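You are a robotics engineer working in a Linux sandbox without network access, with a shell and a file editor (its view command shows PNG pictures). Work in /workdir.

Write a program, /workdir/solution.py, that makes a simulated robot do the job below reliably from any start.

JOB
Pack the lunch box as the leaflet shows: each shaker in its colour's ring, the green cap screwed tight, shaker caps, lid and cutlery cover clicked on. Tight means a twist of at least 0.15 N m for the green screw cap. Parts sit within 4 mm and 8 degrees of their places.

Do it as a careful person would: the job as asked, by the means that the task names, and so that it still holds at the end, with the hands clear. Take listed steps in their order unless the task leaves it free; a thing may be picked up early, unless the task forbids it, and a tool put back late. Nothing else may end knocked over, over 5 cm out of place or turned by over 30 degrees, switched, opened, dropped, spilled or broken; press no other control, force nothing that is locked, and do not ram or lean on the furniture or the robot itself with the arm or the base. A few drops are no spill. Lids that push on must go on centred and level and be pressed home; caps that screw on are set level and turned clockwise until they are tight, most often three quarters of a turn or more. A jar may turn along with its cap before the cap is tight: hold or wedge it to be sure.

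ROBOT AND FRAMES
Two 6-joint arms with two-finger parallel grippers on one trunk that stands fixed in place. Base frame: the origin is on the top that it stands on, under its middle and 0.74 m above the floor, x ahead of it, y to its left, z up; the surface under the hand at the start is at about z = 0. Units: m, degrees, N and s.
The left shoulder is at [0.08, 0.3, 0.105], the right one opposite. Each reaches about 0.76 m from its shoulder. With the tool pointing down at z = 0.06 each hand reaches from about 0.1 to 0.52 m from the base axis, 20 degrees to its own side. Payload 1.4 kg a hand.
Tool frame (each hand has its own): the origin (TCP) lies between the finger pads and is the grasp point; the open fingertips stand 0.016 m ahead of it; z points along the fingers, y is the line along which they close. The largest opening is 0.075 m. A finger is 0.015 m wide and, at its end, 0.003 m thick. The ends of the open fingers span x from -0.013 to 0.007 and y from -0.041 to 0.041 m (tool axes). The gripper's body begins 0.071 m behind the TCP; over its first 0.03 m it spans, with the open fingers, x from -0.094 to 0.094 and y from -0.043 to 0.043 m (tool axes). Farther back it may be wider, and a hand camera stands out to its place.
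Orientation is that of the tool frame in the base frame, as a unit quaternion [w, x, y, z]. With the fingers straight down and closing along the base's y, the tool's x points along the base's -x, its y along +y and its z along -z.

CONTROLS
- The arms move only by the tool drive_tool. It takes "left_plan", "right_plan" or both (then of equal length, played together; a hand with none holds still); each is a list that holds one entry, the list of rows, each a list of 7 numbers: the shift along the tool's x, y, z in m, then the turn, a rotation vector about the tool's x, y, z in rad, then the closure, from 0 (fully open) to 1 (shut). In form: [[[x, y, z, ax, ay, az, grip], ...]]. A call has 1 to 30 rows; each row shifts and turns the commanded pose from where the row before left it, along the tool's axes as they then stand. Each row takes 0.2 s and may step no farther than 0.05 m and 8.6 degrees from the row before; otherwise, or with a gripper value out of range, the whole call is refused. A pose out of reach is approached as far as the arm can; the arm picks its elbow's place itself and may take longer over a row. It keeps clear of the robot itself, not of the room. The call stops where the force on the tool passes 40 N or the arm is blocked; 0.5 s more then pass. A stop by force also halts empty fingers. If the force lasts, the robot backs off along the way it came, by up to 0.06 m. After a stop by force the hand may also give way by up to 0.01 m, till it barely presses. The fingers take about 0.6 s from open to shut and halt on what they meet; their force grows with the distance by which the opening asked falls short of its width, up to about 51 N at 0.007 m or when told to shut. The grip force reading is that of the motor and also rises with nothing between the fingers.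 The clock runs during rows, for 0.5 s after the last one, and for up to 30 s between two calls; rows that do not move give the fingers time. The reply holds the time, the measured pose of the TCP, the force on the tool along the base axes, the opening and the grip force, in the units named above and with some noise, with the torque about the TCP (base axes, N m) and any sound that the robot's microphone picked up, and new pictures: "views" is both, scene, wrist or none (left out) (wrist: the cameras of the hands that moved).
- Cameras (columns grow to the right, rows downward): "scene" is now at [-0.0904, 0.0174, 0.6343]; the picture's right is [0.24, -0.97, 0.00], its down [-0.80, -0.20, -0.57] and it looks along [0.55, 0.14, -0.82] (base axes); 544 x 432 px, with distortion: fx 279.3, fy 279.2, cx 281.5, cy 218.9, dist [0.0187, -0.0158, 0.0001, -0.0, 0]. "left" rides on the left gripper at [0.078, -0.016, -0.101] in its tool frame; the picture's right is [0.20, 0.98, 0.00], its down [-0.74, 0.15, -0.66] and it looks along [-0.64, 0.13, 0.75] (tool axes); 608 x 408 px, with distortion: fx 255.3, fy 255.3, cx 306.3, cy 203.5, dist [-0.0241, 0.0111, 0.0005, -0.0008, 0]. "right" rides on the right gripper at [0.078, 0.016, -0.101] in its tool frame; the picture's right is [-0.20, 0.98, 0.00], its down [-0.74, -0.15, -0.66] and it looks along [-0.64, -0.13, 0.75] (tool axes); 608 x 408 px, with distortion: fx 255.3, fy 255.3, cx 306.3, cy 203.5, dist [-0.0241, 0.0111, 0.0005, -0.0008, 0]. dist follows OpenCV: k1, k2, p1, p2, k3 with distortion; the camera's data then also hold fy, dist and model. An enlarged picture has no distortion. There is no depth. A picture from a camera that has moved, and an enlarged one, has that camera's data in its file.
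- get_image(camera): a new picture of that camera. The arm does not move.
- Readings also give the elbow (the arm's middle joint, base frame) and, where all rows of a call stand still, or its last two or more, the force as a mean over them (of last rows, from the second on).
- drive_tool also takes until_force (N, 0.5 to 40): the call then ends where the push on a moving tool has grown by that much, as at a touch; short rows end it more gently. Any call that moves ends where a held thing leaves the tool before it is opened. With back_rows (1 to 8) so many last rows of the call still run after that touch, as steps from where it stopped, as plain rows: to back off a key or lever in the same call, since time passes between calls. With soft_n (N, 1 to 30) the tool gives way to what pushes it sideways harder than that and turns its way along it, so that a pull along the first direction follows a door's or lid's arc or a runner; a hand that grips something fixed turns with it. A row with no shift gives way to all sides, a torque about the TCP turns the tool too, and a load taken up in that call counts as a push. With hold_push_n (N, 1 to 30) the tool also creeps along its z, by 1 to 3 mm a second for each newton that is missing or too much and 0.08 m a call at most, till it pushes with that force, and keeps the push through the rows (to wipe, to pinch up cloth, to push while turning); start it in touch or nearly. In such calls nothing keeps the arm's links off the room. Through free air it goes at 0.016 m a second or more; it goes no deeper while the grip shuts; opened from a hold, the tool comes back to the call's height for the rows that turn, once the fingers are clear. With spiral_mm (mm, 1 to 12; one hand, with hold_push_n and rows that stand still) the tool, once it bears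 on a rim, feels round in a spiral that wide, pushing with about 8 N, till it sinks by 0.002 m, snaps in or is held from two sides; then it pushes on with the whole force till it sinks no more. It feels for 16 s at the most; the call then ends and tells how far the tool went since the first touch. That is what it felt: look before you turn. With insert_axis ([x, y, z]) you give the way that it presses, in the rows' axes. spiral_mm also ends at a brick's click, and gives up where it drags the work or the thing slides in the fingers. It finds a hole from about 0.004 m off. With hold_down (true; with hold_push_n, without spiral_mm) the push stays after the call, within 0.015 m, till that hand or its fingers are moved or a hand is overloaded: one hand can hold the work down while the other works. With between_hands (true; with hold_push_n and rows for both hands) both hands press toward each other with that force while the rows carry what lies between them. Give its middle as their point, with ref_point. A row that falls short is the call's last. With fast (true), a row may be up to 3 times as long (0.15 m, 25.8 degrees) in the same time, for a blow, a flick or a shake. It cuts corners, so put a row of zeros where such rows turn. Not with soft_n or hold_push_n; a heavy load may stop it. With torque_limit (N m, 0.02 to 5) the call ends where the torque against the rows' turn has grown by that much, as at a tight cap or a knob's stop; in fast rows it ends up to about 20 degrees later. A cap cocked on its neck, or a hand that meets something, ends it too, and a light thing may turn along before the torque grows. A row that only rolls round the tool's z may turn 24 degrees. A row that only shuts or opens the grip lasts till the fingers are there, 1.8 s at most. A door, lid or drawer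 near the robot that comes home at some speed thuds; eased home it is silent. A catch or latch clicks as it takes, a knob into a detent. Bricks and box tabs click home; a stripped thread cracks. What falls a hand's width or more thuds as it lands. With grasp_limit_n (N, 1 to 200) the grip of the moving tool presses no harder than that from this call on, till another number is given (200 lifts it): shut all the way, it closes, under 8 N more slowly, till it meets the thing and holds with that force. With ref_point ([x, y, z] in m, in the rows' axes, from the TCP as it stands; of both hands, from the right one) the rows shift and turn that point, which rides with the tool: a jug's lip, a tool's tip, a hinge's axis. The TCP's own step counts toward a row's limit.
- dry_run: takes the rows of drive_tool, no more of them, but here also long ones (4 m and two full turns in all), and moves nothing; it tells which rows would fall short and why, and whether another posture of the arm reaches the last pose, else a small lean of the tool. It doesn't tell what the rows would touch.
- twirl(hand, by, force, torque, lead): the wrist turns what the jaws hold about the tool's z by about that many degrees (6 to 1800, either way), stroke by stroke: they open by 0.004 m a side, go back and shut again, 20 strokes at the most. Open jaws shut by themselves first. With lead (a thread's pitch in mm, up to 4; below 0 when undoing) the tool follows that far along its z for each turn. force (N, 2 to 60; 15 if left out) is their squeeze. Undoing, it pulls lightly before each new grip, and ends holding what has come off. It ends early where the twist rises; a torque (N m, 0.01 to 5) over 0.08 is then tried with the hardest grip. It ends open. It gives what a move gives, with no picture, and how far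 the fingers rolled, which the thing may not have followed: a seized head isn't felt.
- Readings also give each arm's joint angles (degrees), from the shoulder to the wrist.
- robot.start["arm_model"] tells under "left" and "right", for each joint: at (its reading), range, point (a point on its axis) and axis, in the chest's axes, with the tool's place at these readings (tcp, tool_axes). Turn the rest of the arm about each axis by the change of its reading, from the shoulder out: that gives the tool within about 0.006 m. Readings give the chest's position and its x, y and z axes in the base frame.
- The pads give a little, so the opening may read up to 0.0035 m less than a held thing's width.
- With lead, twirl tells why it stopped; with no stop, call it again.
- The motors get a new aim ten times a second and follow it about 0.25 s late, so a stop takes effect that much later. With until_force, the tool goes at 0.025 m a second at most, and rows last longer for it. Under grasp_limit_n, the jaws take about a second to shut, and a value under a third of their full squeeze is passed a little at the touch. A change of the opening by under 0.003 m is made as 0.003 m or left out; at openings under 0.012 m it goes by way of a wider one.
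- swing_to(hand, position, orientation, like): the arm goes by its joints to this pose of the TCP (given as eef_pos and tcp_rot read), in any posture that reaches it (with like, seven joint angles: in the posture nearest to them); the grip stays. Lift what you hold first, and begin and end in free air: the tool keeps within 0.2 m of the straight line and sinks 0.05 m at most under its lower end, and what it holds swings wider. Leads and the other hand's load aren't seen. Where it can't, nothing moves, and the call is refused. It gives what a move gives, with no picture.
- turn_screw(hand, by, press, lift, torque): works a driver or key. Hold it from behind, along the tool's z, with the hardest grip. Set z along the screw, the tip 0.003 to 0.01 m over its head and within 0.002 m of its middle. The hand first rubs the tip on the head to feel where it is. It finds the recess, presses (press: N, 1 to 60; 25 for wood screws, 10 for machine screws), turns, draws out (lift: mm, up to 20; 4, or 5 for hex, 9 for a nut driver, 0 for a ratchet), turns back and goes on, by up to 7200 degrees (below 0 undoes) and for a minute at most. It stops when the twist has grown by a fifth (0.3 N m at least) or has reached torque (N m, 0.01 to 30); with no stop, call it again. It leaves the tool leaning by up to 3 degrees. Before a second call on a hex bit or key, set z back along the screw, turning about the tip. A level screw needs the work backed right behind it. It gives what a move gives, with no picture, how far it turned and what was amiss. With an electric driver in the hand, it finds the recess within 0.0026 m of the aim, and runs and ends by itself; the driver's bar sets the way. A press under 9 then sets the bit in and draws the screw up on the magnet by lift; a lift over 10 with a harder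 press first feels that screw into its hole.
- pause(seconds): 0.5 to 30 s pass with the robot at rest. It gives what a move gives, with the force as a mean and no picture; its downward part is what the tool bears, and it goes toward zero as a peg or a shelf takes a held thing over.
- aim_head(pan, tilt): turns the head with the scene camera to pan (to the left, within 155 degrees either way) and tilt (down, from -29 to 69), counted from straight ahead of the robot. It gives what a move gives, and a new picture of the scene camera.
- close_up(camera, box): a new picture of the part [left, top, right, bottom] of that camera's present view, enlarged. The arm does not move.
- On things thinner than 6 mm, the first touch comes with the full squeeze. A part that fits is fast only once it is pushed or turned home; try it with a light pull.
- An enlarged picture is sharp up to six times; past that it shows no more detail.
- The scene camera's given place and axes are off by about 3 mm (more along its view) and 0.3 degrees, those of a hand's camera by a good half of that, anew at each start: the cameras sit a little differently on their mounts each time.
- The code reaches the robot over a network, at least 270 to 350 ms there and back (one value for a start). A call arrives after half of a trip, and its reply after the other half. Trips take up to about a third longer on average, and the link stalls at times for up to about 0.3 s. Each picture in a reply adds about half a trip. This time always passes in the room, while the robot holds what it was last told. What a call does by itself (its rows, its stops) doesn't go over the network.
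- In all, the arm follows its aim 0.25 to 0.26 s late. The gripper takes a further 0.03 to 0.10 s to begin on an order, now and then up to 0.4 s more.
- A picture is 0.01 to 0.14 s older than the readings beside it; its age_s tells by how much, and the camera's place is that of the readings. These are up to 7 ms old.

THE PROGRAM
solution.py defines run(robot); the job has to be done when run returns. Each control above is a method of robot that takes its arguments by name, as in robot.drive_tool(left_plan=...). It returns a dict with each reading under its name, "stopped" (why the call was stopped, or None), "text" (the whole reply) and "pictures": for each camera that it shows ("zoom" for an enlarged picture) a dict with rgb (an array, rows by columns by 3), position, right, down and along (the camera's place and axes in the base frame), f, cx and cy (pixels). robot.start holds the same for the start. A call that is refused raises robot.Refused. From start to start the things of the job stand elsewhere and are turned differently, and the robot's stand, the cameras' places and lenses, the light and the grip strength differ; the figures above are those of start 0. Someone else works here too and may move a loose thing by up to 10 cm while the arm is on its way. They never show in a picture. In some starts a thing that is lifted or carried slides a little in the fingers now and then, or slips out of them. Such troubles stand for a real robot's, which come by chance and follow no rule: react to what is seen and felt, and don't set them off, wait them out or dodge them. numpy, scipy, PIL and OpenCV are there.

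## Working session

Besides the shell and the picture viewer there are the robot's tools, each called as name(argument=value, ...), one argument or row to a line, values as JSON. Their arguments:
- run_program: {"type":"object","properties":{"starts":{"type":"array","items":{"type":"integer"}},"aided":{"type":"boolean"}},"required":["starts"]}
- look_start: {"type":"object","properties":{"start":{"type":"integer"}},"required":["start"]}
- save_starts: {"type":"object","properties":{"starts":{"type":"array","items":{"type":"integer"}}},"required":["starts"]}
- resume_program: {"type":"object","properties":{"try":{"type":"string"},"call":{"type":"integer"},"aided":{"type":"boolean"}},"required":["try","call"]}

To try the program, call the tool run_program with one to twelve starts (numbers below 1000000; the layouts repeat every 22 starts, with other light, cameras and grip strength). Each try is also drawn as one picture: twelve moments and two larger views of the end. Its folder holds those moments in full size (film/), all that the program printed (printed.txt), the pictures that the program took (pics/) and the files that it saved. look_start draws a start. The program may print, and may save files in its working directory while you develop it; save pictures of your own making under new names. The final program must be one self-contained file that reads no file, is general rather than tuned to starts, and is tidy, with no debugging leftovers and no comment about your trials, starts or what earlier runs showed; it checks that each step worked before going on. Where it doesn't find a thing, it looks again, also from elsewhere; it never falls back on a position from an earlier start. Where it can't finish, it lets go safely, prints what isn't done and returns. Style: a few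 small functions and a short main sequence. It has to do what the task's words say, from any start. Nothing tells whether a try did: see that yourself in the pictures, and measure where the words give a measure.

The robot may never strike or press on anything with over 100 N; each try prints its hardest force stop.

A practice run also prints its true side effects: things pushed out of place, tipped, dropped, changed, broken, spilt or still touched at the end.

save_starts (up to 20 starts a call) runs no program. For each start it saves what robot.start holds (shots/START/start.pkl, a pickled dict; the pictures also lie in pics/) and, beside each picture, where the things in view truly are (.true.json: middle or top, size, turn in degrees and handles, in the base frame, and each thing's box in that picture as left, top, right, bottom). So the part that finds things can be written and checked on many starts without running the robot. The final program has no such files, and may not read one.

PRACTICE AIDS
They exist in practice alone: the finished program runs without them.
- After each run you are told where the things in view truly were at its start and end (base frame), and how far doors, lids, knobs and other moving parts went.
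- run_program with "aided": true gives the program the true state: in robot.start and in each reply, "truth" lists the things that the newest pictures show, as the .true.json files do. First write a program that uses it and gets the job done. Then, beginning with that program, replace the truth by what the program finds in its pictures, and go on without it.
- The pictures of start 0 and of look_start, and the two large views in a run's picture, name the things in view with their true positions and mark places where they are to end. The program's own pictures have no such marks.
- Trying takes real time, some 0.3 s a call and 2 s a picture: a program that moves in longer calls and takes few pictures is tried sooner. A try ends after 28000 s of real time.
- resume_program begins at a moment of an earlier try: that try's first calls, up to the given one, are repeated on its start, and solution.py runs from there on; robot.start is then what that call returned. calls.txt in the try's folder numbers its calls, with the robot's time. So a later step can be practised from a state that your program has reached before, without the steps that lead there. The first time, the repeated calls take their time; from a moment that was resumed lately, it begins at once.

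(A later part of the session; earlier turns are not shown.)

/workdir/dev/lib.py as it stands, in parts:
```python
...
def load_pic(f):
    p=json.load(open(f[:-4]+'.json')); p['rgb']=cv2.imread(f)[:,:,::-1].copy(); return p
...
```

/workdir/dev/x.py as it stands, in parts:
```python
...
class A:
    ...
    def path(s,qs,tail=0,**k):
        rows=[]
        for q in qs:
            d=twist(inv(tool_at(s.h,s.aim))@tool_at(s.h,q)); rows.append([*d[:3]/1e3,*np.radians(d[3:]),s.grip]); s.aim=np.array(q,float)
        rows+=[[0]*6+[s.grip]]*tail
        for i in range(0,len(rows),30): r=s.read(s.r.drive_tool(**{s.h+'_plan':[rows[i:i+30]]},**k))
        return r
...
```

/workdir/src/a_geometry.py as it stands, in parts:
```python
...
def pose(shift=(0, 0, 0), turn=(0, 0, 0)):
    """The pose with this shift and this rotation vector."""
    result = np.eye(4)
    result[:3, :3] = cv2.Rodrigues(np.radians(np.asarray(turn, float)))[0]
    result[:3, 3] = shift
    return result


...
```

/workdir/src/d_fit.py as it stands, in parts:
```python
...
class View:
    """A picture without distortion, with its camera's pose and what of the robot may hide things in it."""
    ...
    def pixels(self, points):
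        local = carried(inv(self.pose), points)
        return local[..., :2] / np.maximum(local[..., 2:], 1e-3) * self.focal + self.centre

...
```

```bash
cd /workdir; for f in src/*.py; do echo "#### $f"; cat $f; done
```

```text
#### src/a_geometry.py
"""Packs the lunch box as its leaflet shows. Lengths are in mm, angles in degrees; a pose is a 4 x 4 matrix."""
import cv2
import numpy as np
from numpy.linalg import inv, norm
from scipy.spatial import ConvexHull
from scipy.spatial.transform import Rotation

cv2.setNumThreads(1)


# ---------------------------------------------------------------- poses

def pose(shift=(0, 0, 0), turn=(0, 0, 0)):
    """The pose with this shift and this rotation vector."""
    result = np.eye(4)
    result[:3, :3] = cv2.Rodrigues(np.radians(np.asarray(turn, float)))[0]
    result[:3, 3] = shift
    return result


def shift(x=0.0, y=0.0, z=0.0):
    return pose((x, y, z))


def turn(x=0.0, y=0.0, z=0.0):
    return pose(turn=(x, y, z))


def twist(of):
    """The shift and the rotation vector of a pose, as six numbers."""
    return np.r_[of[:3, 3], Rotation.from_matrix(of[:3, :3]).as_rotvec(degrees=True)]


def carried(by, points):
    return np.asarray(points, float) @ by[:3, :3].T + by[:3, 3]


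def heading(vector):
    return np.degrees(np.arctan2(vector[1], vector[0]))


def wrapped(angle, period=360.0):
    return (angle + period / 2) % period - period / 2


def lean(of):
    """The angle between a pose's z axis and the upright."""
    return np.degrees(np.arccos(np.clip(of[2, 2], -1, 1)))


def level(of, z=None):
    """The upright pose at the same place and with the same heading."""
    return pose((of[0, 3], of[1, 3], of[2, 3] if z is None else z), (0, 0, heading(of[:, 0])))
#### src/b_solids.py
# ---------------------------------------------------------------- solids

def block(length, width, low, high, x=0.0, y=0.0):
    return np.array([(x + i * length / 2, y + j * width / 2, z) for i in (-1, 1) for j in (-1, 1) for z in (low, high)])


def lathe(profile, x=0.0, y=0.0, sides=24):
    """The points of a round body, from pairs of radius and height."""
    angle = np.arange(sides) * 2 * np.pi / sides
    return np.vstack([np.c_[x + r * np.cos(angle), y + r * np.sin(angle), np.full(sides, z)] for r, z in profile])


def drum(radius, low, high, x=0.0, y=0.0):
    return lathe([(radius, low), (radius, high)], x, y)


def globe(radius):
    return lathe([(radius * np.cos(a), radius * np.sin(a)) for a in np.radians(np.arange(-81, 82, 18))], sides=20)


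def rounded(length, width, low, high, radius, x=0.0, y=0.0):
    """A block with all edges rounded."""
    corners = block(length - 2 * radius, width - 2 * radius, low + radius, high - radius, x, y)
    bulge = lathe([(radius * np.cos(a), radius * np.sin(a)) for a in np.radians([-90, -60, -30, 0, 30, 60, 90])], sides=12)
    return (corners[:, None] + bulge).reshape(-1, 3)


class Solid:
    """A convex body of one colour, less a convex hollow if one is given."""

    def __init__(self, colour, points, hollow=None):
        self.colour = colour
        self.points = np.asarray(points, float)
        self.middle = (self.points.min(0) + self.points.max(0)) / 2
        self.radius = norm(self.points - self.middle, axis=1).max()
        hulls = [ConvexHull(p) for p in (points, hollow) if p is not None]
        self.planes = [np.unique(hull.equations.round(5), axis=0) for hull in hulls]
        self.edges = np.concatenate([self._edges(hull) for hull in hulls])

    @staticmethod
    def _edges(hull):
        """For each edge: its two ends and the normals of its two faces."""
        face, corner = np.nonzero(hull.neighbors > np.arange(len(hull.neighbors))[:, None])
        ends = [hull.points[hull.simplices[face, (corner + k) % 3]] for k in (1, 2)]
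        normals = [hull.equations[face, :3], hull.equations[hull.neighbors[face, corner], :3]]
        return np.stack(ends + normals, 1)[(normals[0] * normals[1]).sum(1) < 0.9999]

    @staticmethod
    def _span(planes, eye, rays):
        """Where rays enter and leave a convex hull, and the faces there."""
        slope = rays @ planes[:, :3].T
        reach = -(planes[:, :3] @ eye + planes[:, 3]) / np.where(slope == 0, 1e-12, slope)
        enter, leave = np.where(slope < 0, reach, -np.inf), np.where(slope >= 0, reach, np.inf)
        return enter.max(1), leave.min(1), planes[enter.argmax(1), :3], -planes[leave.argmin(1), :3]

    def hit(self, eye, rays):
        """How far unit rays go to this solid (infinite where they miss it), and its normal there."""
        depth, normal = np.full(len(rays), np.inf), np.zeros((len(rays), 3))
        way = self.middle - eye
        near = way @ way - (rays @ way) ** 2 < self.radius ** 2
        if near.any():
            enter, leave, facing, _ = self._span(self.planes[0], eye, rays[near])
            if len(self.planes) > 1:
                first, last, _, inner = self._span(self.planes[1], eye, rays[near])
                through = (first <= enter + 0.01) & (last > enter)
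                enter, facing = np.where(through, last, enter), np.where(through[:, None], inner, facing)
            depth[near], normal[near] = np.where((enter < leave - 0.01) & (enter > 0), enter, np.inf), facing
        return depth, normal


def cast(bodies, eye, rays):
    """Traces unit rays to bodies (pairs of solids and pose). Gives depth, colour name and normal for each ray."""
    depth, colour, normal = np.full(len(rays), np.inf), np.full(len(rays), 'wood', 'U8'), np.zeros((len(rays), 3))
    for solids, at in bodies:
        own_eye, own_rays = carried(inv(at), eye), rays @ at[:3, :3]
        for solid in solids:
            reach, facing = solid.hit(own_eye, own_rays)
            nearer = reach < depth
            depth[nearer], colour[nearer], normal[nearer] = reach[nearer], solid.colour, facing[nearer] @ at[:3, :3].T
    return depth, colour, normal
#### src/c_parts.py
# ---------------------------------------------------------------- parts
TINT = {'wood': (0, 0, 0), 'teal': (-0.5, -0.95, 0.35), 'white': (0.2, -0.15, 0.28), 'black': (-1.3, -0.1, 0.25),
        'robot': (-1.2, -0.1, 0.3), 'green': (-0.4, -0.65, -0.45), 'orange': (-0.2, 0.5, -0.6), 'blue': (-0.3, -0.8, 0.75),
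        'yellow': (-0.1, 0.05, -0.45), 'amber': (-0.7, 0.15, -0.5), 'steel': (-0.3, -0.13, 0.27), 'brown': (-0.5, 0.12, -0.2)}
def box_solids(w=3,f=3,px=29,py=35,pr=23.5,pi=20.5,ph=13,sx=67,bx=95,sr=13.5,si=10.5,sh=16,t0=23,td=33,ty=-35,tr=12,ti=9,th=6):
    return ([Solid('teal', block(226,146,0,42), block(226-2*w,146-2*w,f,42)),
            Solid('teal', drum(pr,f,ph,px,py), drum(pi,f,ph,px,py)),
            Solid('white', drum(sr,f,sh,sx,py), drum(si,f,sh,sx,py)),
            Solid('black', drum(sr,f,sh,bx,py), drum(si,f,sh,bx,py))]+
            [Solid('teal', drum(tr,f,th,t0+k*td,ty), drum(ti,f,th,t0+k*td,ty)) for k in range(3)])
#### src/d_fit.py
# ---------------------------------------------------------------- pictures and outline fitting

TINT_AXES = np.float32([[1 / 3, 1 / 3, 1 / 3], [1, -1, 0], [0, -1, 1]])


def tints(rgb):
    """Log brightness, log red over green and log blue over green: light and exposure only add to these."""
    return np.log(np.float32(rgb) + 6) @ TINT_AXES.T


class View:
    """A picture without distortion, with its camera's pose and what of the robot may hide things in it."""

    def __init__(self, picture):
        self.focal = np.array([picture['f'], picture.get('fy', picture['f'])])
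        self.centre = np.array([picture['cx'], picture['cy']])
        self.rgb = picture['rgb']
        if picture.get('dist') is not None:
            lens = np.array([[self.focal[0], 0, self.centre[0]], [0, self.focal[1], self.centre[1]], [0, 0, 1]])
            self.rgb = cv2.undistort(self.rgb, lens, np.array(picture['dist'], float))
        self.size = np.array(self.rgb.shape[1::-1])
        self.tint = cv2.GaussianBlur(tints(self.rgb), (0, 0), 0.7)
        axes = Rotation.from_matrix(np.c_[picture['right'], picture['down'], picture['along']])
        self.pose = pose(1000 * np.array(picture['position']), axes.as_rotvec(degrees=True))
        self.screens = []

    @property
    def eye(self):
        return self.pose[:3, 3]

    def pixels(self, points):
        local = carried(inv(self.pose), points)
        return local[..., :2] / np.maximum(local[..., 2:], 1e-3) * self.focal + self.centre

    def rays(self, pixels):
        flat = (np.asarray(pixels, float) - self.centre) / self.focal
        rays = np.concatenate([flat, np.ones_like(flat[..., :1])], -1) @ self.pose[:3, :3].T
        return rays / norm(rays, axis=-1, keepdims=True)

    def at_height(self, pixels, z):
        rays = self.rays(pixels)
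        return self.eye + rays * (z - self.eye[2]) / np.minimum(rays[..., 2:], -1e-3)

    def inside(self, pixels, margin=4):
        return ((pixels > margin) & (pixels < self.size - 1 - margin)).all(-1)

    def sample(self, pixels):
        pixels = np.float32(pixels)
        return cv2.remap(self.tint, pixels[..., 0], pixels[..., 1], cv2.INTER_LINEAR, borderMode=cv2.BORDER_REPLICATE)


class Outline:
    """The points on a body's edges that a view should show, and the change of colour expected across each."""

    def __init__(self, view, solids, at, others=(), most=500):
        self.view = view
        points, along = self._edge_points(solids, at, most)
        pixels = view.pixels(carried(at, points))
        across = (view.pixels(carried(at, points + 0.1 * along)) - pixels)[:, ::-1] * (1, -1)
        across /= norm(across, axis=1, keepdims=True) + 1e-9
        depth = norm(carried(at, points) - view.eye, axis=1)
        gap = np.maximum(1.5, 0.4 * view.focal[0] / depth)[:, None]
        rays = view.rays(np.r_[pixels - gap * across, pixels, pixels + gap * across])
        traced = cast([(solids, at), *others, *view.screens], view.eye, rays)
        reach, colour, normal = (np.array(np.split(part, 3)) for part in traced)
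        reach = np.minimum(reach, 1e4)
        seam = (colour[0] == colour[2]) & ((normal[0] * normal[2]).sum(1) > 0.95) & (abs(reach[0] - reach[2]) < 4)
        keep = (reach[1] > depth - 0.5) & ~seam & (colour != 'robot').all(0)
        self.points, self.across = points[keep], across[keep]
        self.change = np.array([np.subtract(TINT[b], TINT[a]) for a, b in colour[::2, keep].T]).reshape(-1, 3)
        self.change[:, 0] = np.sign(self.change[:, 0]) * np.maximum(abs(self.change[:, 0]) - 0.7, 0) / 2
        self.coloured = norm(self.change, axis=1) > 0.1

    def _edge_points(self, solids, at, most):
        view, eye = self.view, carried(inv(at), self.view.eye)
        start, end, first, second = np.concatenate([solid.edges for solid in solids]).transpose(1, 0, 2)
        horizon = ((start - eye) * first).sum(1) * ((start - eye) * second).sum(1) < 0
        keep = horizon | ((first * second).sum(1) < 0.8)
        start, way = start[keep], (end - start)[keep]
        length = np.r_[0, norm(way, axis=1).cumsum()]
        mark = np.linspace(0, length[-1], 8 * most + 2)[1:-1]
        edge = np.searchsorted(length, mark) - 1
        along = way[edge] / norm(way[edge], axis=1, keepdims=True)
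        points = start[edge] + along * (mark - length[edge])[:, None]
        shown = np.flatnonzero(view.inside(view.pixels(carried(at, points))))
        apart = 2.5 * norm(eye) / view.focal[0] / (mark[1] - mark[0])
        shown = shown[::int(max(len(shown) / most, apart, 0.5) + 0.5)]
        return points[shown], along[shown]

    def search(self, at, span):
        """Looks across each edge point. Gives the offsets (pixels) and strengths of the likely edges there."""
        self.origin = self.view.pixels(carried(at, self.points))
        pitch = max(1.0, span / 16)
        steps = np.arange(-np.ceil(span / pitch) - 4, np.ceil(span / pitch) + 5) * pitch
        line = self.origin[:, None] + steps[:, None] * self.across[:, None]
        side = self.across[:, None, ::-1] * (1.2, -1.2)
        profile = (self.view.sample(line) + self.view.sample(line + side) + self.view.sample(line - side)) / 3
        slope = norm(profile[:, 4:-2] - profile[:, 2:-4], axis=2)
        before, peak, after = slope[:, :-2], slope[:, 1:-1], slope[:, 2:]
        offset = steps[4:-4] + pitch * np.clip((after - before) / (2 * (2 * peak - before - after) + 1e-6), -0.5, 0.5)
        strength = ((peak >= before) & (peak > after)) * peak ** 2 / (peak ** 2 + 0.07 ** 2)
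        step = (profile[:, 6:-2] + profile[:, 7:-1] - profile[:, 2:-6] - profile[:, 1:-7]) / 2
        match = np.einsum('psc,pc->ps', step, self.change) / ((self.change ** 2).sum(1, keepdims=True) + 1e-6)
        return offset, strength * np.where(self.coloured[:, None], np.clip(2.5 * match - 0.2, 0.03, 1), 0.5)

    def misses(self, at):
        """How far each point lies across its edge from where the search began, and how that goes with the pose."""
        tried = [at] + [at @ pose(d[:3], d[3:]) for d in 0.01 * np.eye(6)]
        across = ((self.view.pixels([carried(t, self.points) for t in tried]) - self.origin) * self.across).sum(2)
        return across[0], (across[1:] - across[0]).T / 0.01


class Fit:
    """Fits a body's pose to its edges in some views.

    `loose` says how far each of the six numbers may stray from the guess (0: not at all), `span` how far to look
    for edges. `score` is the share of colour edges that the pictures bear out, `doubt` what is left uncertain."""

    def __init__(self, views, solids, guess, loose, span, others=(), most=500):
        self.guess, self.pose, self.loose = guess, guess, np.maximum(loose, 1e-4)
        self.score, self.count, self.doubt = 0.0, 0, self.loose
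        for wide in (span, span / 2.5, span / 8):
            self.outlines = [Outline(view, solids, self.pose, others, most) for view in views]
            self.outlines = [outline for outline in self.outlines if len(outline.points) > 5]
            if not self.outlines:
                return
            scales = [self._scale(outline) for outline in self.outlines]
            found = [outline.search(self.pose, max(wide * s, 4)) for outline, s in zip(self.outlines, scales)]
            for window in wide * np.array([0.6, 0.4, 0.28, 0.2]):
                self._step(found, [max(window * s, 0.9) for s in scales], wide == span)
        self._rate(found, scales)

    def _scale(self, outline):
        """Pixels to the millimetre."""
        return outline.view.focal[0] / np.median(norm(carried(self.pose, outline.points) - outline.view.eye, axis=1))

    def _step(self, found, windows, coarse):
        weight = np.diag(self.loose ** -2.0)
        pull = -weight @ twist(inv(self.guess) @ self.pose)
        for outline, (offset, strength), window in zip(self.outlines, found, windows):
            now, slope = outline.misses(self.pose)
            miss = offset - now[:, None]
            belief = strength * np.exp(-0.5 * (miss / window) ** 2)
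            belief *= np.where(outline.coloured, 1, 0.3 if coarse else 1)[:, None] / (belief.sum(1, keepdims=True) + 0.15)
            trust = 0.25 / min(window, 2.5) ** 2
            weight = weight + trust * slope.T @ (slope * belief.sum(1, keepdims=True))
            pull = pull + trust * slope.T @ (belief * miss).sum(1)
        step = np.linalg.solve(weight, pull)
        self.pose, self.doubt = self.pose @ pose(step[:3], step[3:]), np.sqrt(np.diag(inv(weight)))

    def _rate(self, found, scales):
        borne, coloured = [], []
        for outline, (offset, strength), scale in zip(self.outlines, found, scales):
            close = abs(offset - outline.misses(self.pose)[0][:, None]) < max(1.3, 0.7 * scale)
            borne.append(np.minimum((strength * close).max(1) / 0.4, 1))
            coloured.append(outline.coloured)
        borne, coloured = np.concatenate(borne), np.concatenate(coloured)
        self.count = len(borne)
        self.score = np.average(borne, weights=np.where(coloured, 1, 0.15))
#### src/e_kin.py
# ---------------------------------------------------------------- kinematics

SIDE = {'left': 1, 'right': -1}
LOWEST = np.array([-148, -88, 2, -88, 2, -118])
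HIGHEST = np.array([173, 118, 175, 88, 178, 118])
DOWN = turn(y=180)
UPPER_ARM, FOREARM, WRIST_DROP, TOOL = 264.0, (245.0, 60.0), 74.0, (44.0, 0.0, 166.3)


def foot(hand):
    """Where an arm's first axis stands, at the height of the shoulder."""
    return np.array([60.0, 300.0 * SIDE[hand], 105.0])


def links(hand, joints):
    """The poses of shoulder, elbow, wrist, hand and tool."""
    side = SIDE[hand]
    shoulder = pose(foot(hand), (0, 0, -side * joints[0])) @ pose((20, 0, 0), (0, joints[1], 0))
    elbow = shoulder @ pose((0, 0, UPPER_ARM), (0, joints[2] - 90, 0))
    wrist = elbow @ pose((FOREARM[0], 0, FOREARM[1]), (0, joints[3] - 90, 0))
    palm = wrist @ pose((0, 0, -WRIST_DROP), (side * (joints[4] - 90), 0, 0)) @ turn(z=side * joints[5]) @ DOWN
    return shoulder, elbow, wrist, palm, palm @ pose(TOOL)


def tool_at(hand, joints):
    return links(hand, joints)[-1]


def joints_for(hand, tool):
    """The joint angles for a tool pose; beyond the arm's length the elbow comes out below its range."""
    side = SIDE[hand]
    palm = carried(tool, np.negative(TOOL)) - foot(hand)
    yaw = heading(palm)
    pitch, sway, roll = Rotation.from_matrix((turn(z=-yaw) @ tool @ DOWN)[:3, :3]).as_euler('YXZ', degrees=True)
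    out = norm(palm[:2]) - 20 + WRIST_DROP * np.sin(np.radians(pitch))
    up = palm[2] + WRIST_DROP * np.cos(np.radians(pitch))
    upper, fore, span = UPPER_ARM, norm(FOREARM), np.hypot(out, up)
    shoulder = np.degrees(np.arctan2(out, up) - np.arccos(np.clip((upper ** 2 + span ** 2 - fore ** 2) / (2 * upper * span), -1, 1)))
    elbow = np.degrees(np.arccos(np.clip((span ** 2 - upper ** 2 - fore ** 2) / (2 * upper * fore), -1, 1))) + heading(FOREARM)
    if span >= upper + fore:
        elbow = upper + fore - span
    return np.array([-side * yaw, shoulder, elbow, pitch + 180 - shoulder - elbow, 90 + side * sway, side * roll])


def jacobian(hand, joints):
    """How the tool shifts and turns, along its own axes, for a degree at each joint."""
    back = inv(tool_at(hand, joints))
    return np.array([twist(back @ tool_at(hand, joints + step)) for step in 0.01 * np.eye(6)]).T / 0.01
```

```bash
cd /workdir; for f in dev/lib.py dev/x.py dev/mont.py solution.py; do echo "#### $f"; cat $f; done
```

```text
#### dev/lib.py
import glob,os
os.environ.setdefault('OMP_NUM_THREADS','1'); os.environ.setdefault('OPENBLAS_NUM_THREADS','1')
for _f in sorted(glob.glob('/workdir/src/*.py')): exec(compile(open(_f).read(),_f,'exec'))
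import pickle,time,json
from mont import mont,plot
np.set_printoptions(precision=2,suppress=True,linewidth=170)
def draw(view,items,s=2,crop=None):
    im=cv2.resize(view.rgb,None,fx=s,fy=s,interpolation=cv2.INTER_CUBIC); allp=[]
    for k,(solids,at) in enumerate(items):
        o=Outline(view,solids,at,[it for j,it in enumerate(items) if j!=k],most=900)
        for p,c in zip(view.pixels(carried(at,o.points)),o.coloured):
            cv2.circle(im,(int((p[0]*s+(s-1)/2)*16),int((p[1]*s+(s-1)/2)*16)),14,(255,0,255) if c else (255,255,0),-1,cv2.LINE_AA,4); allp.append(p*s)
    if crop and allp:
        lo=np.maximum(np.min(allp,0)-crop,0).astype(int); hi=(np.max(allp,0)+crop).astype(int); im=im[lo[1]:hi[1],lo[0]:hi[0]]
    return im
def truth_pose(t): return pose(np.r_[1000*np.array(t['centre'][:2]),1000*t['foot_top_z'][0]],(0,0,t['yaw']))
def reading(r,h):
    q=r[h+'_tcp_rot']; return pose(1000*np.array(r[h+'_eef_pos']),Rotation.from_quat([q[1],q[2],q[3],q[0]]).as_rotvec(degrees=True))
def load_pic(f):
    p=json.load(open(f[:-4]+'.json')); p['rgb']=cv2.imread(f)[:,:,::-1].copy(); return p
def ortho(views,z=10,x=(-150,750),y=(-650,1000),s=2):
    X,Y=np.meshgrid(np.arange(x[1],x[0],-s),np.arange(y[1],y[0],-s),indexing='ij'); P=np.stack([X,Y,np.full(X.shape,z)],-1)
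    out=np.zeros(X.shape+(3,),np.uint8); best=np.zeros(X.shape)
    for v in views:
        uv=v.pixels(P); w=np.minimum(uv,v.size-uv).min(-1); im=cv2.remap(v.rgb,*np.float32(uv).transpose(2,0,1),cv2.INTER_LINEAR)
        m=w>best; out[m]=im[m]; best[m]=w[m]
    return out
#### dev/x.py
from lib import *
class Rec:
    def __init__(s,robot): s.r=robot; s.log=[]; s.Refused=robot.Refused; s.start=robot.start
    def __getattr__(s,n):
        def f(**k):
            r=getattr(s.r,n)(**k); s.log.append((n,k,{a:b for a,b in r.items() if a not in('pictures','truth')})); return r
        return f
    def note(s,*a): s.log.append(('note',a,{}))
    def save(s): pickle.dump(s.log,open('log.pkl','wb'))
class A:
    def __init__(s,robot,h): s.r=robot; s.h=h; s.grip=0; s.read(robot.start)
    def read(s,r):
        s.last=r; s.q=(np.delete(r[s.h+'_joint angles'],2)+joints_for(s.h,reading(r,s.h)))/2; return r
    def swing(s,q):
        T=tool_at(s.h,q); x=Rotation.from_matrix(T[:3,:3]).as_quat(); s.aim=np.array(q,float)
        return s.read(s.r.swing_to(hand=s.h,position=list(T[:3,3]/1e3),orientation=[x[3],*x[:3]]))
    def path(s,qs,tail=0,**k):
        rows=[]
        for q in qs:
            d=twist(inv(tool_at(s.h,s.aim))@tool_at(s.h,q)); rows.append([*d[:3]/1e3,*np.radians(d[3:]),s.grip]); s.aim=np.array(q,float)
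        rows+=[[0]*6+[s.grip]]*tail
        for i in range(0,len(rows),30): r=s.read(s.r.drive_tool(**{s.h+'_plan':[rows[i:i+30]]},**k))
        return r
    def move(s,q,n=1,**k):
        q=np.array(q,float)
        while True:
            qs=np.linspace(s.aim,q,n+1); d=np.array([twist(inv(tool_at(s.h,a))@tool_at(s.h,b)) for a,b in zip(qs,qs[1:])])
            if norm(d[:,:3],axis=1).max()<45 and norm(d[:,3:],axis=1).max()<8.3: return s.path(qs[1:],**k)
            n+=1
def zoom(robot,cam,v,P,z=6):
    u=v.pixels(np.array(P,float)); half=v.size/z/2; u=np.clip(u,half,v.size-half)
    return View(robot.close_up(camera=cam,box=[int(x) for x in np.r_[u-half,u+half]])['pictures']['zoom'])
#### dev/mont.py
import sys,cv2,numpy as np
def mont(ims,out,cols=3,scale=1.0,labels=None):
    ims=[cv2.imread(i)[:,:,::-1] if isinstance(i,str) else i for i in ims]
    h=max(i.shape[0] for i in ims); w=max(i.shape[1] for i in ims)
    rows=(len(ims)+cols-1)//cols
    W=np.zeros((rows*h,cols*w,3),np.uint8)
    for k,i in enumerate(ims):
        i=np.ascontiguousarray(i).copy()
        if labels: cv2.putText(i,str(labels[k]),(4,16),0,0.55,(255,255,0),1,cv2.LINE_AA)
        W[k//cols*h:k//cols*h+i.shape[0],k%cols*w:k%cols*w+i.shape[1]]=i
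    if scale!=1: W=cv2.resize(W,None,fx=scale,fy=scale,interpolation=cv2.INTER_AREA if scale<1 else cv2.INTER_CUBIC)
    cv2.imwrite(out,W[:,:,::-1])
if __name__=='__main__':
    import os
    f=sys.argv[3:]
    mont(f,'/workdir/tmp/a.png',int(sys.argv[1]),float(sys.argv[2]),[os.path.basename(x)[:-4] for x in f])
def plot(panels,out='/workdir/tmp/a.png',W=1400,H=130,xs=None):
    col=[(255,80,0),(0,0,255),(0,150,0),(150,0,150),(0,150,150),(0,0,0)]
    ims=[]
    for k,ser in enumerate(panels):
        im=np.full((H,W,3),255,np.uint8); lo=min(np.min(s) for s in ser); hi=max(np.max(s) for s in ser)+1e-9
        for s,c in zip(ser,col):
            x=np.linspace(60,W-5,len(s)) if xs is None else 60+(W-65)*(xs[k]-xs[k].min())/np.ptp(xs[k])
            pts=np.c_[x,H-5-(H-10)*(np.asarray(s)-lo)/(hi-lo)].astype(np.int32)
            if xs is None: cv2.polylines(im,[pts],False,c,1,cv2.LINE_AA)
            else:
                for q in pts: cv2.circle(im,tuple(map(int,q)),2,c,-1)
        cv2.putText(im,'%.2f'%hi,(0,12),0,.45,(0,0,0));cv2.putText(im,'%.2f'%lo,(0,H-4),0,.45,(0,0,0)); im[-1]=0
        ims.append(im)
    cv2.imwrite(out,np.vstack(ims))
#### solution.py
import sys; sys.path.insert(0,'/workdir/dev')
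from x import *
def run(robot):
    robot=Rec(robot)
    try: {14.0:landing,-14.0:press,7.3:photos}[robot.start['head pan, tilt'][0]](robot)
    finally: robot.save()
LAG=np.array([.45,.9,1.05,.85,.72,.6])
def landing(robot):
    a=A(robot,'left'); a.swing([0,10,95,70,90,0]); rng=np.random.default_rng(0)
    for i in range(12):
        T=pose((rng.uniform(230,400),rng.uniform(120,420),rng.uniform(75,100)),(0,0,rng.uniform(-80,80)))@DOWN; q=joints_for('left',T)
        if q[3]>86: continue
        a.move(q+np.sign(q-a.q)*LAG,tail=1); robot.note('A0',q,a.q)
        for k in range(2):
            a.move(np.where(abs(q-a.q)>.15,q+np.sign(q-a.q)*LAG*1.1,a.aim),tail=1); robot.note('A%d'%(k+1),q,a.q)
        for name,n,back in (('C',3,1.5),('D',5,1.5),('E',2,1.5)):
            s=np.sign(jacobian('left',q)[2]+1e-3*rng.normal(size=6)); lag=LAG.copy()
            for k in range(2):
                b=q-s*(back+LAG); a.path([b,b,*np.linspace(q-s*(back-lag),q+s*lag,n+1)[1:]],tail=1); robot.note(name+str(k),q,a.q,s); lag+=s*(q-a.q)
def press(robot):
    a=A(robot,'left'); a.swing([0,10,95,70,90,0]); a.grip=1
    for P,yaw in (((300,400),0),((260,380),90)):
        at=lambda z:joints_for('left',pose((*P,z),(0,0,yaw))@DOWN)
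        a.move(at(60),tail=4); a.move(at(35),3)
        for z in np.arange(30,-28,-4):
            r=a.move(at(z),tail=2); robot.note('press',z,a.aim,a.q,r['left_eef_pos'],r['left_contact_force'],r['left_moment'],r['stopped'])
            if r['stopped']: break
        a.swing(at(90)); a.move(at(45),3)
        r=a.path([at(z) for z in np.arange(40,-10,-5)],until_force=4); robot.note('until',r['text'],a.q)
        r=a.path([],tail=3); robot.note('after',r['left_eef_pos'],r['left_contact_force'],a.q)
        r=a.path([],tail=15,hold_push_n=25); robot.note('hold',r['text'],a.q)
        r=a.path([],tail=3); robot.note('after',r['left_eef_pos'],r['left_contact_force'],a.q)
        r=a.read(robot.drive_tool(left_plan=[[[0,0,-.01,0,0,0,1]]*5])); robot.note('after',r['left_eef_pos'],r['left_contact_force'],a.q)
        a.swing(at(90))
def photos(robot):
    a=A(robot,'left'); a.swing([0,-15,75,75,90,0]); b=A(robot,'right'); b.swing([0,-15,75,75,90,0])
    for g in (0,.5,1):
        a.grip=b.grip=g; a.path([],tail=5); b.path([],tail=5); robot.get_image(camera='left'); robot.get_image(camera='right')
    a.grip=b.grip=0; b.path([],tail=3)
    for y in (150,50,-40):
        a.move(joints_for('left',pose((400,y,170),(0,0,-15))@turn(y=-42)@DOWN),tail=2); v=View(robot.get_image(camera='left')['pictures']['left'])
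        for z in (190,120,50): zoom(robot,'left',v,(560+z*.25,y,z),3.5)
    a.move(joints_for('left',pose((250,130,260),(0,0,-45))@turn(y=-50)@DOWN),tail=2)
    v=View(robot.aim_head(pan=15,tilt=50)['pictures']['scene'])
    for roll in (0,90,-90):
        q=a.aim.copy(); q[5]=roll; a.move(q,tail=2); T=tool_at('left',a.q); robot.note('grip',T); zoom(robot,'scene',v,carried(T,(0,0,-70)),2.2)
```

View /workdir/start0/pics/000_scene.png

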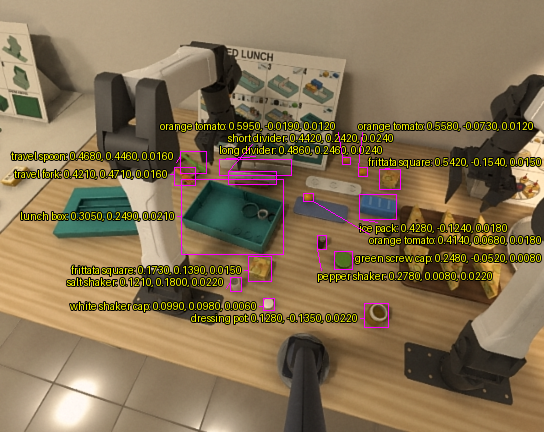

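```bash
cd /workdir; ls runs; ls runs/009_start8/pics | grep png | tr '\n' ' '; python3 dev/mont.py 3 0.8 runs/009_start8/pics/02[2-9]_zoom.png runs/009_start8/pics/03[0-5]_zoom.png
```

```text
002_start1
003_start0
004_start0
005_start0
006_start0
007_start0
007_start4
007_start8
008_start1
008_start12
008_start13
008_start14
008_start16
008_start18
008_start2
008_start3
008_start5
008_start6
008_start7
008_start9
009_start0
009_start4
009_start8
000_left.png 000_right.png 000_scene.png 006_left.png 007_right.png 011_left.png 012_right.png 016_left.png 017_right.png 021_left.png 022_zoom.png 023_zoom.png 024_zoom.png 026_left.png 027_zoom.png 028_zoom.png 030_zoom.png 032_left.png 033_zoom.png 034_zoom.png 035_zoom.png 038_scene.png 040_zoom.png 043_zoom.png 046_zoom.png 
```

View /workdir/tmp/a.png

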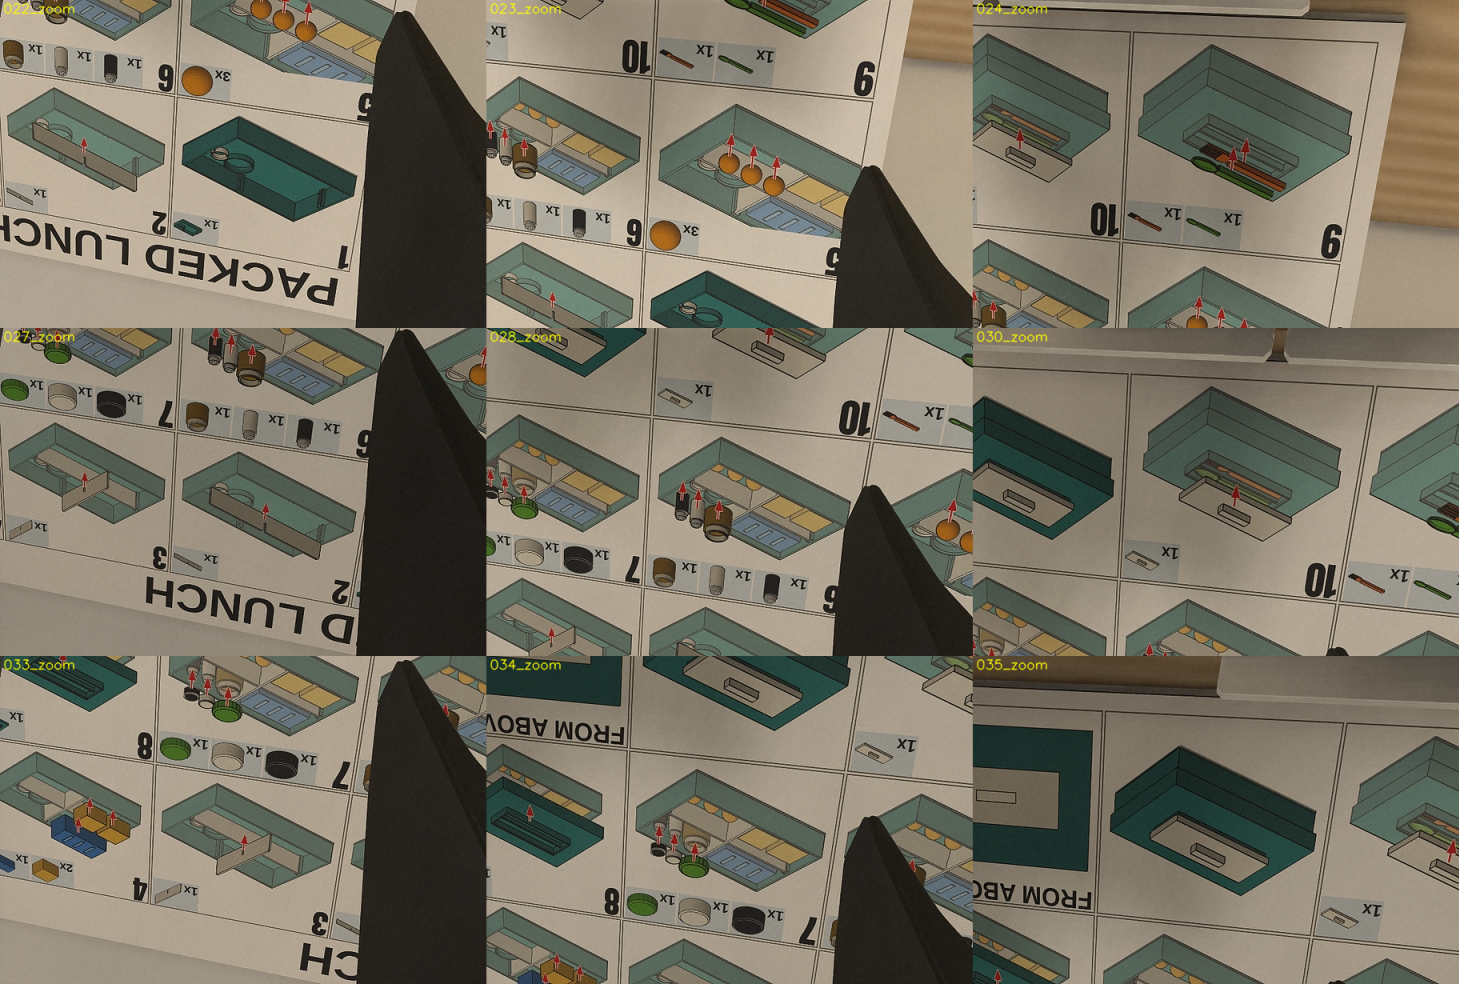

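```bash
cd /workdir; cat > tmp/l1.py <<'E'
import sys; sys.path.insert(0,'/workdir/dev')
from lib import *
d='runs/009_start8/pics/'
# leaflet plane guess: find by maximising the overlap consistency between views
V={n:View(load_pic(d+'%03d_zoom.png'%n)) for n in (22,23,24,27,28,30,33,34,35)}
def rect(v,P0,ex,ey,w,h,s):
    X,Y=np.meshgrid(np.arange(0,w,s),np.arange(0,h,s)); P=P0+X[...,None]*ex+Y[...,None]*ey
    uv=v.pixels(P); return cv2.remap(v.rgb,*np.float32(uv).transpose(2,0,1),cv2.INTER_CUBIC)
for n,v in V.items(): print(n,v.eye,v.pose[:3,2],v.focal)
E
python3 tmp/l1.py
python3 - <<'E'
import cv2
for n in (23,28,34,24,30,35):
    im=cv2.imread('/workdir/runs/009_start8/pics/%03d_zoom.png'%n)[::-1,::-1]
    im=cv2.resize(im,None,fx=2.4,fy=2.4,interpolation=cv2.INTER_CUBIC)
    im=cv2.convertScaleAbs(im,alpha=1.45)
    cv2.imwrite('/workdir/tmp/lf%d.png'%n,im)
E
```

```text
22 [271.6 169.  199.6] [ 0.98 -0.13 -0.13] [889. 889.]
23 [271.6 169.  199.6] [ 0.98 -0.13 -0.13] [886.6 886.6]
24 [271.6 169.  199.6] [ 0.98 -0.13 -0.13] [881.7 881.7]
27 [272.5  69.4 194.1] [ 0.98 -0.14 -0.12] [887.4 887.4]
28 [272.5  69.3 194.2] [ 0.98 -0.14 -0.12] [887. 887.]
30 [272.5  69.3 194.2] [ 0.98 -0.14 -0.12] [881.7 881.7]
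33 [274.6 -20.5 196. ] [ 0.98 -0.14 -0.12] [887.4 887.4]
34 [274.7 -20.6 196. ] [ 0.98 -0.14 -0.12] [887. 887.]
35 [274.7 -20.6 196. ] [ 0.98 -0.14 -0.12] [881. 881.]
```

View /workdir/tmp/lf23.png

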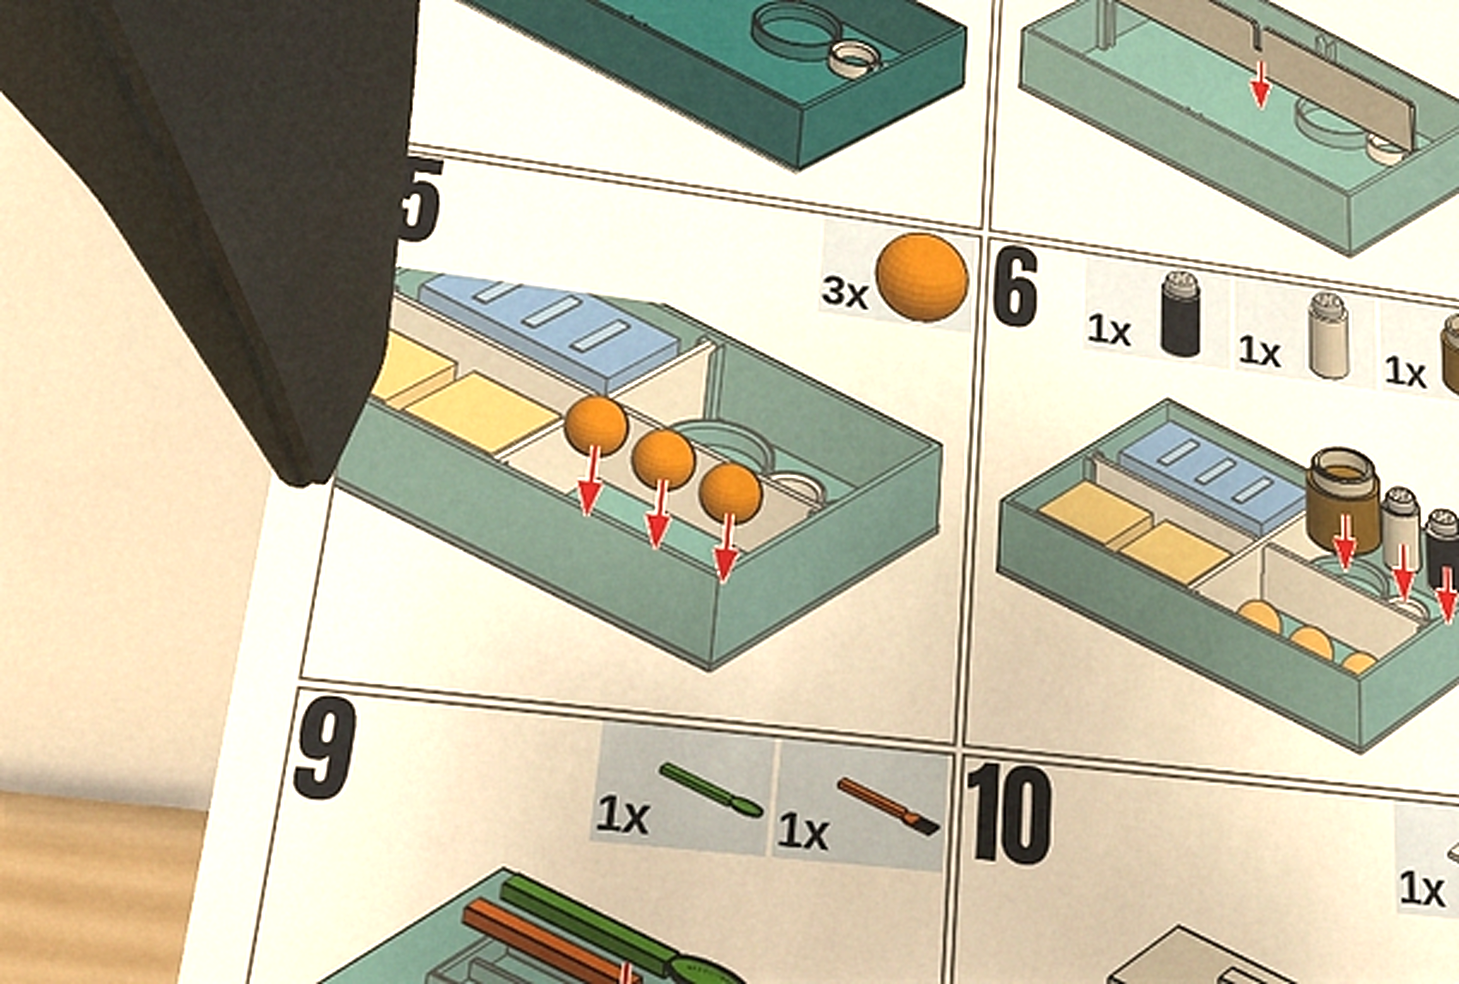

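```bash
cd /workdir; cat > tmp/l2.py <<'E'
import cv2,numpy as np
def crop(n,box,s,out):
    im=cv2.imread('/workdir/runs/009_start8/pics/%03d_zoom.png'%n)[::-1,::-1]
    x0,y0,x1,y1=box
    im=cv2.resize(im[y0:y1,x0:x1],None,fx=s,fy=s,interpolation=cv2.INTER_CUBIC)
    cv2.imwrite(out,cv2.convertScaleAbs(im,alpha=1.35))
crop(28,(130,70,420,320),5,'tmp/c6.png')
crop(24,(90,130,430,390),4,'tmp/c9.png')
E
python3 tmp/l2.py
```

```text
(no output)
```

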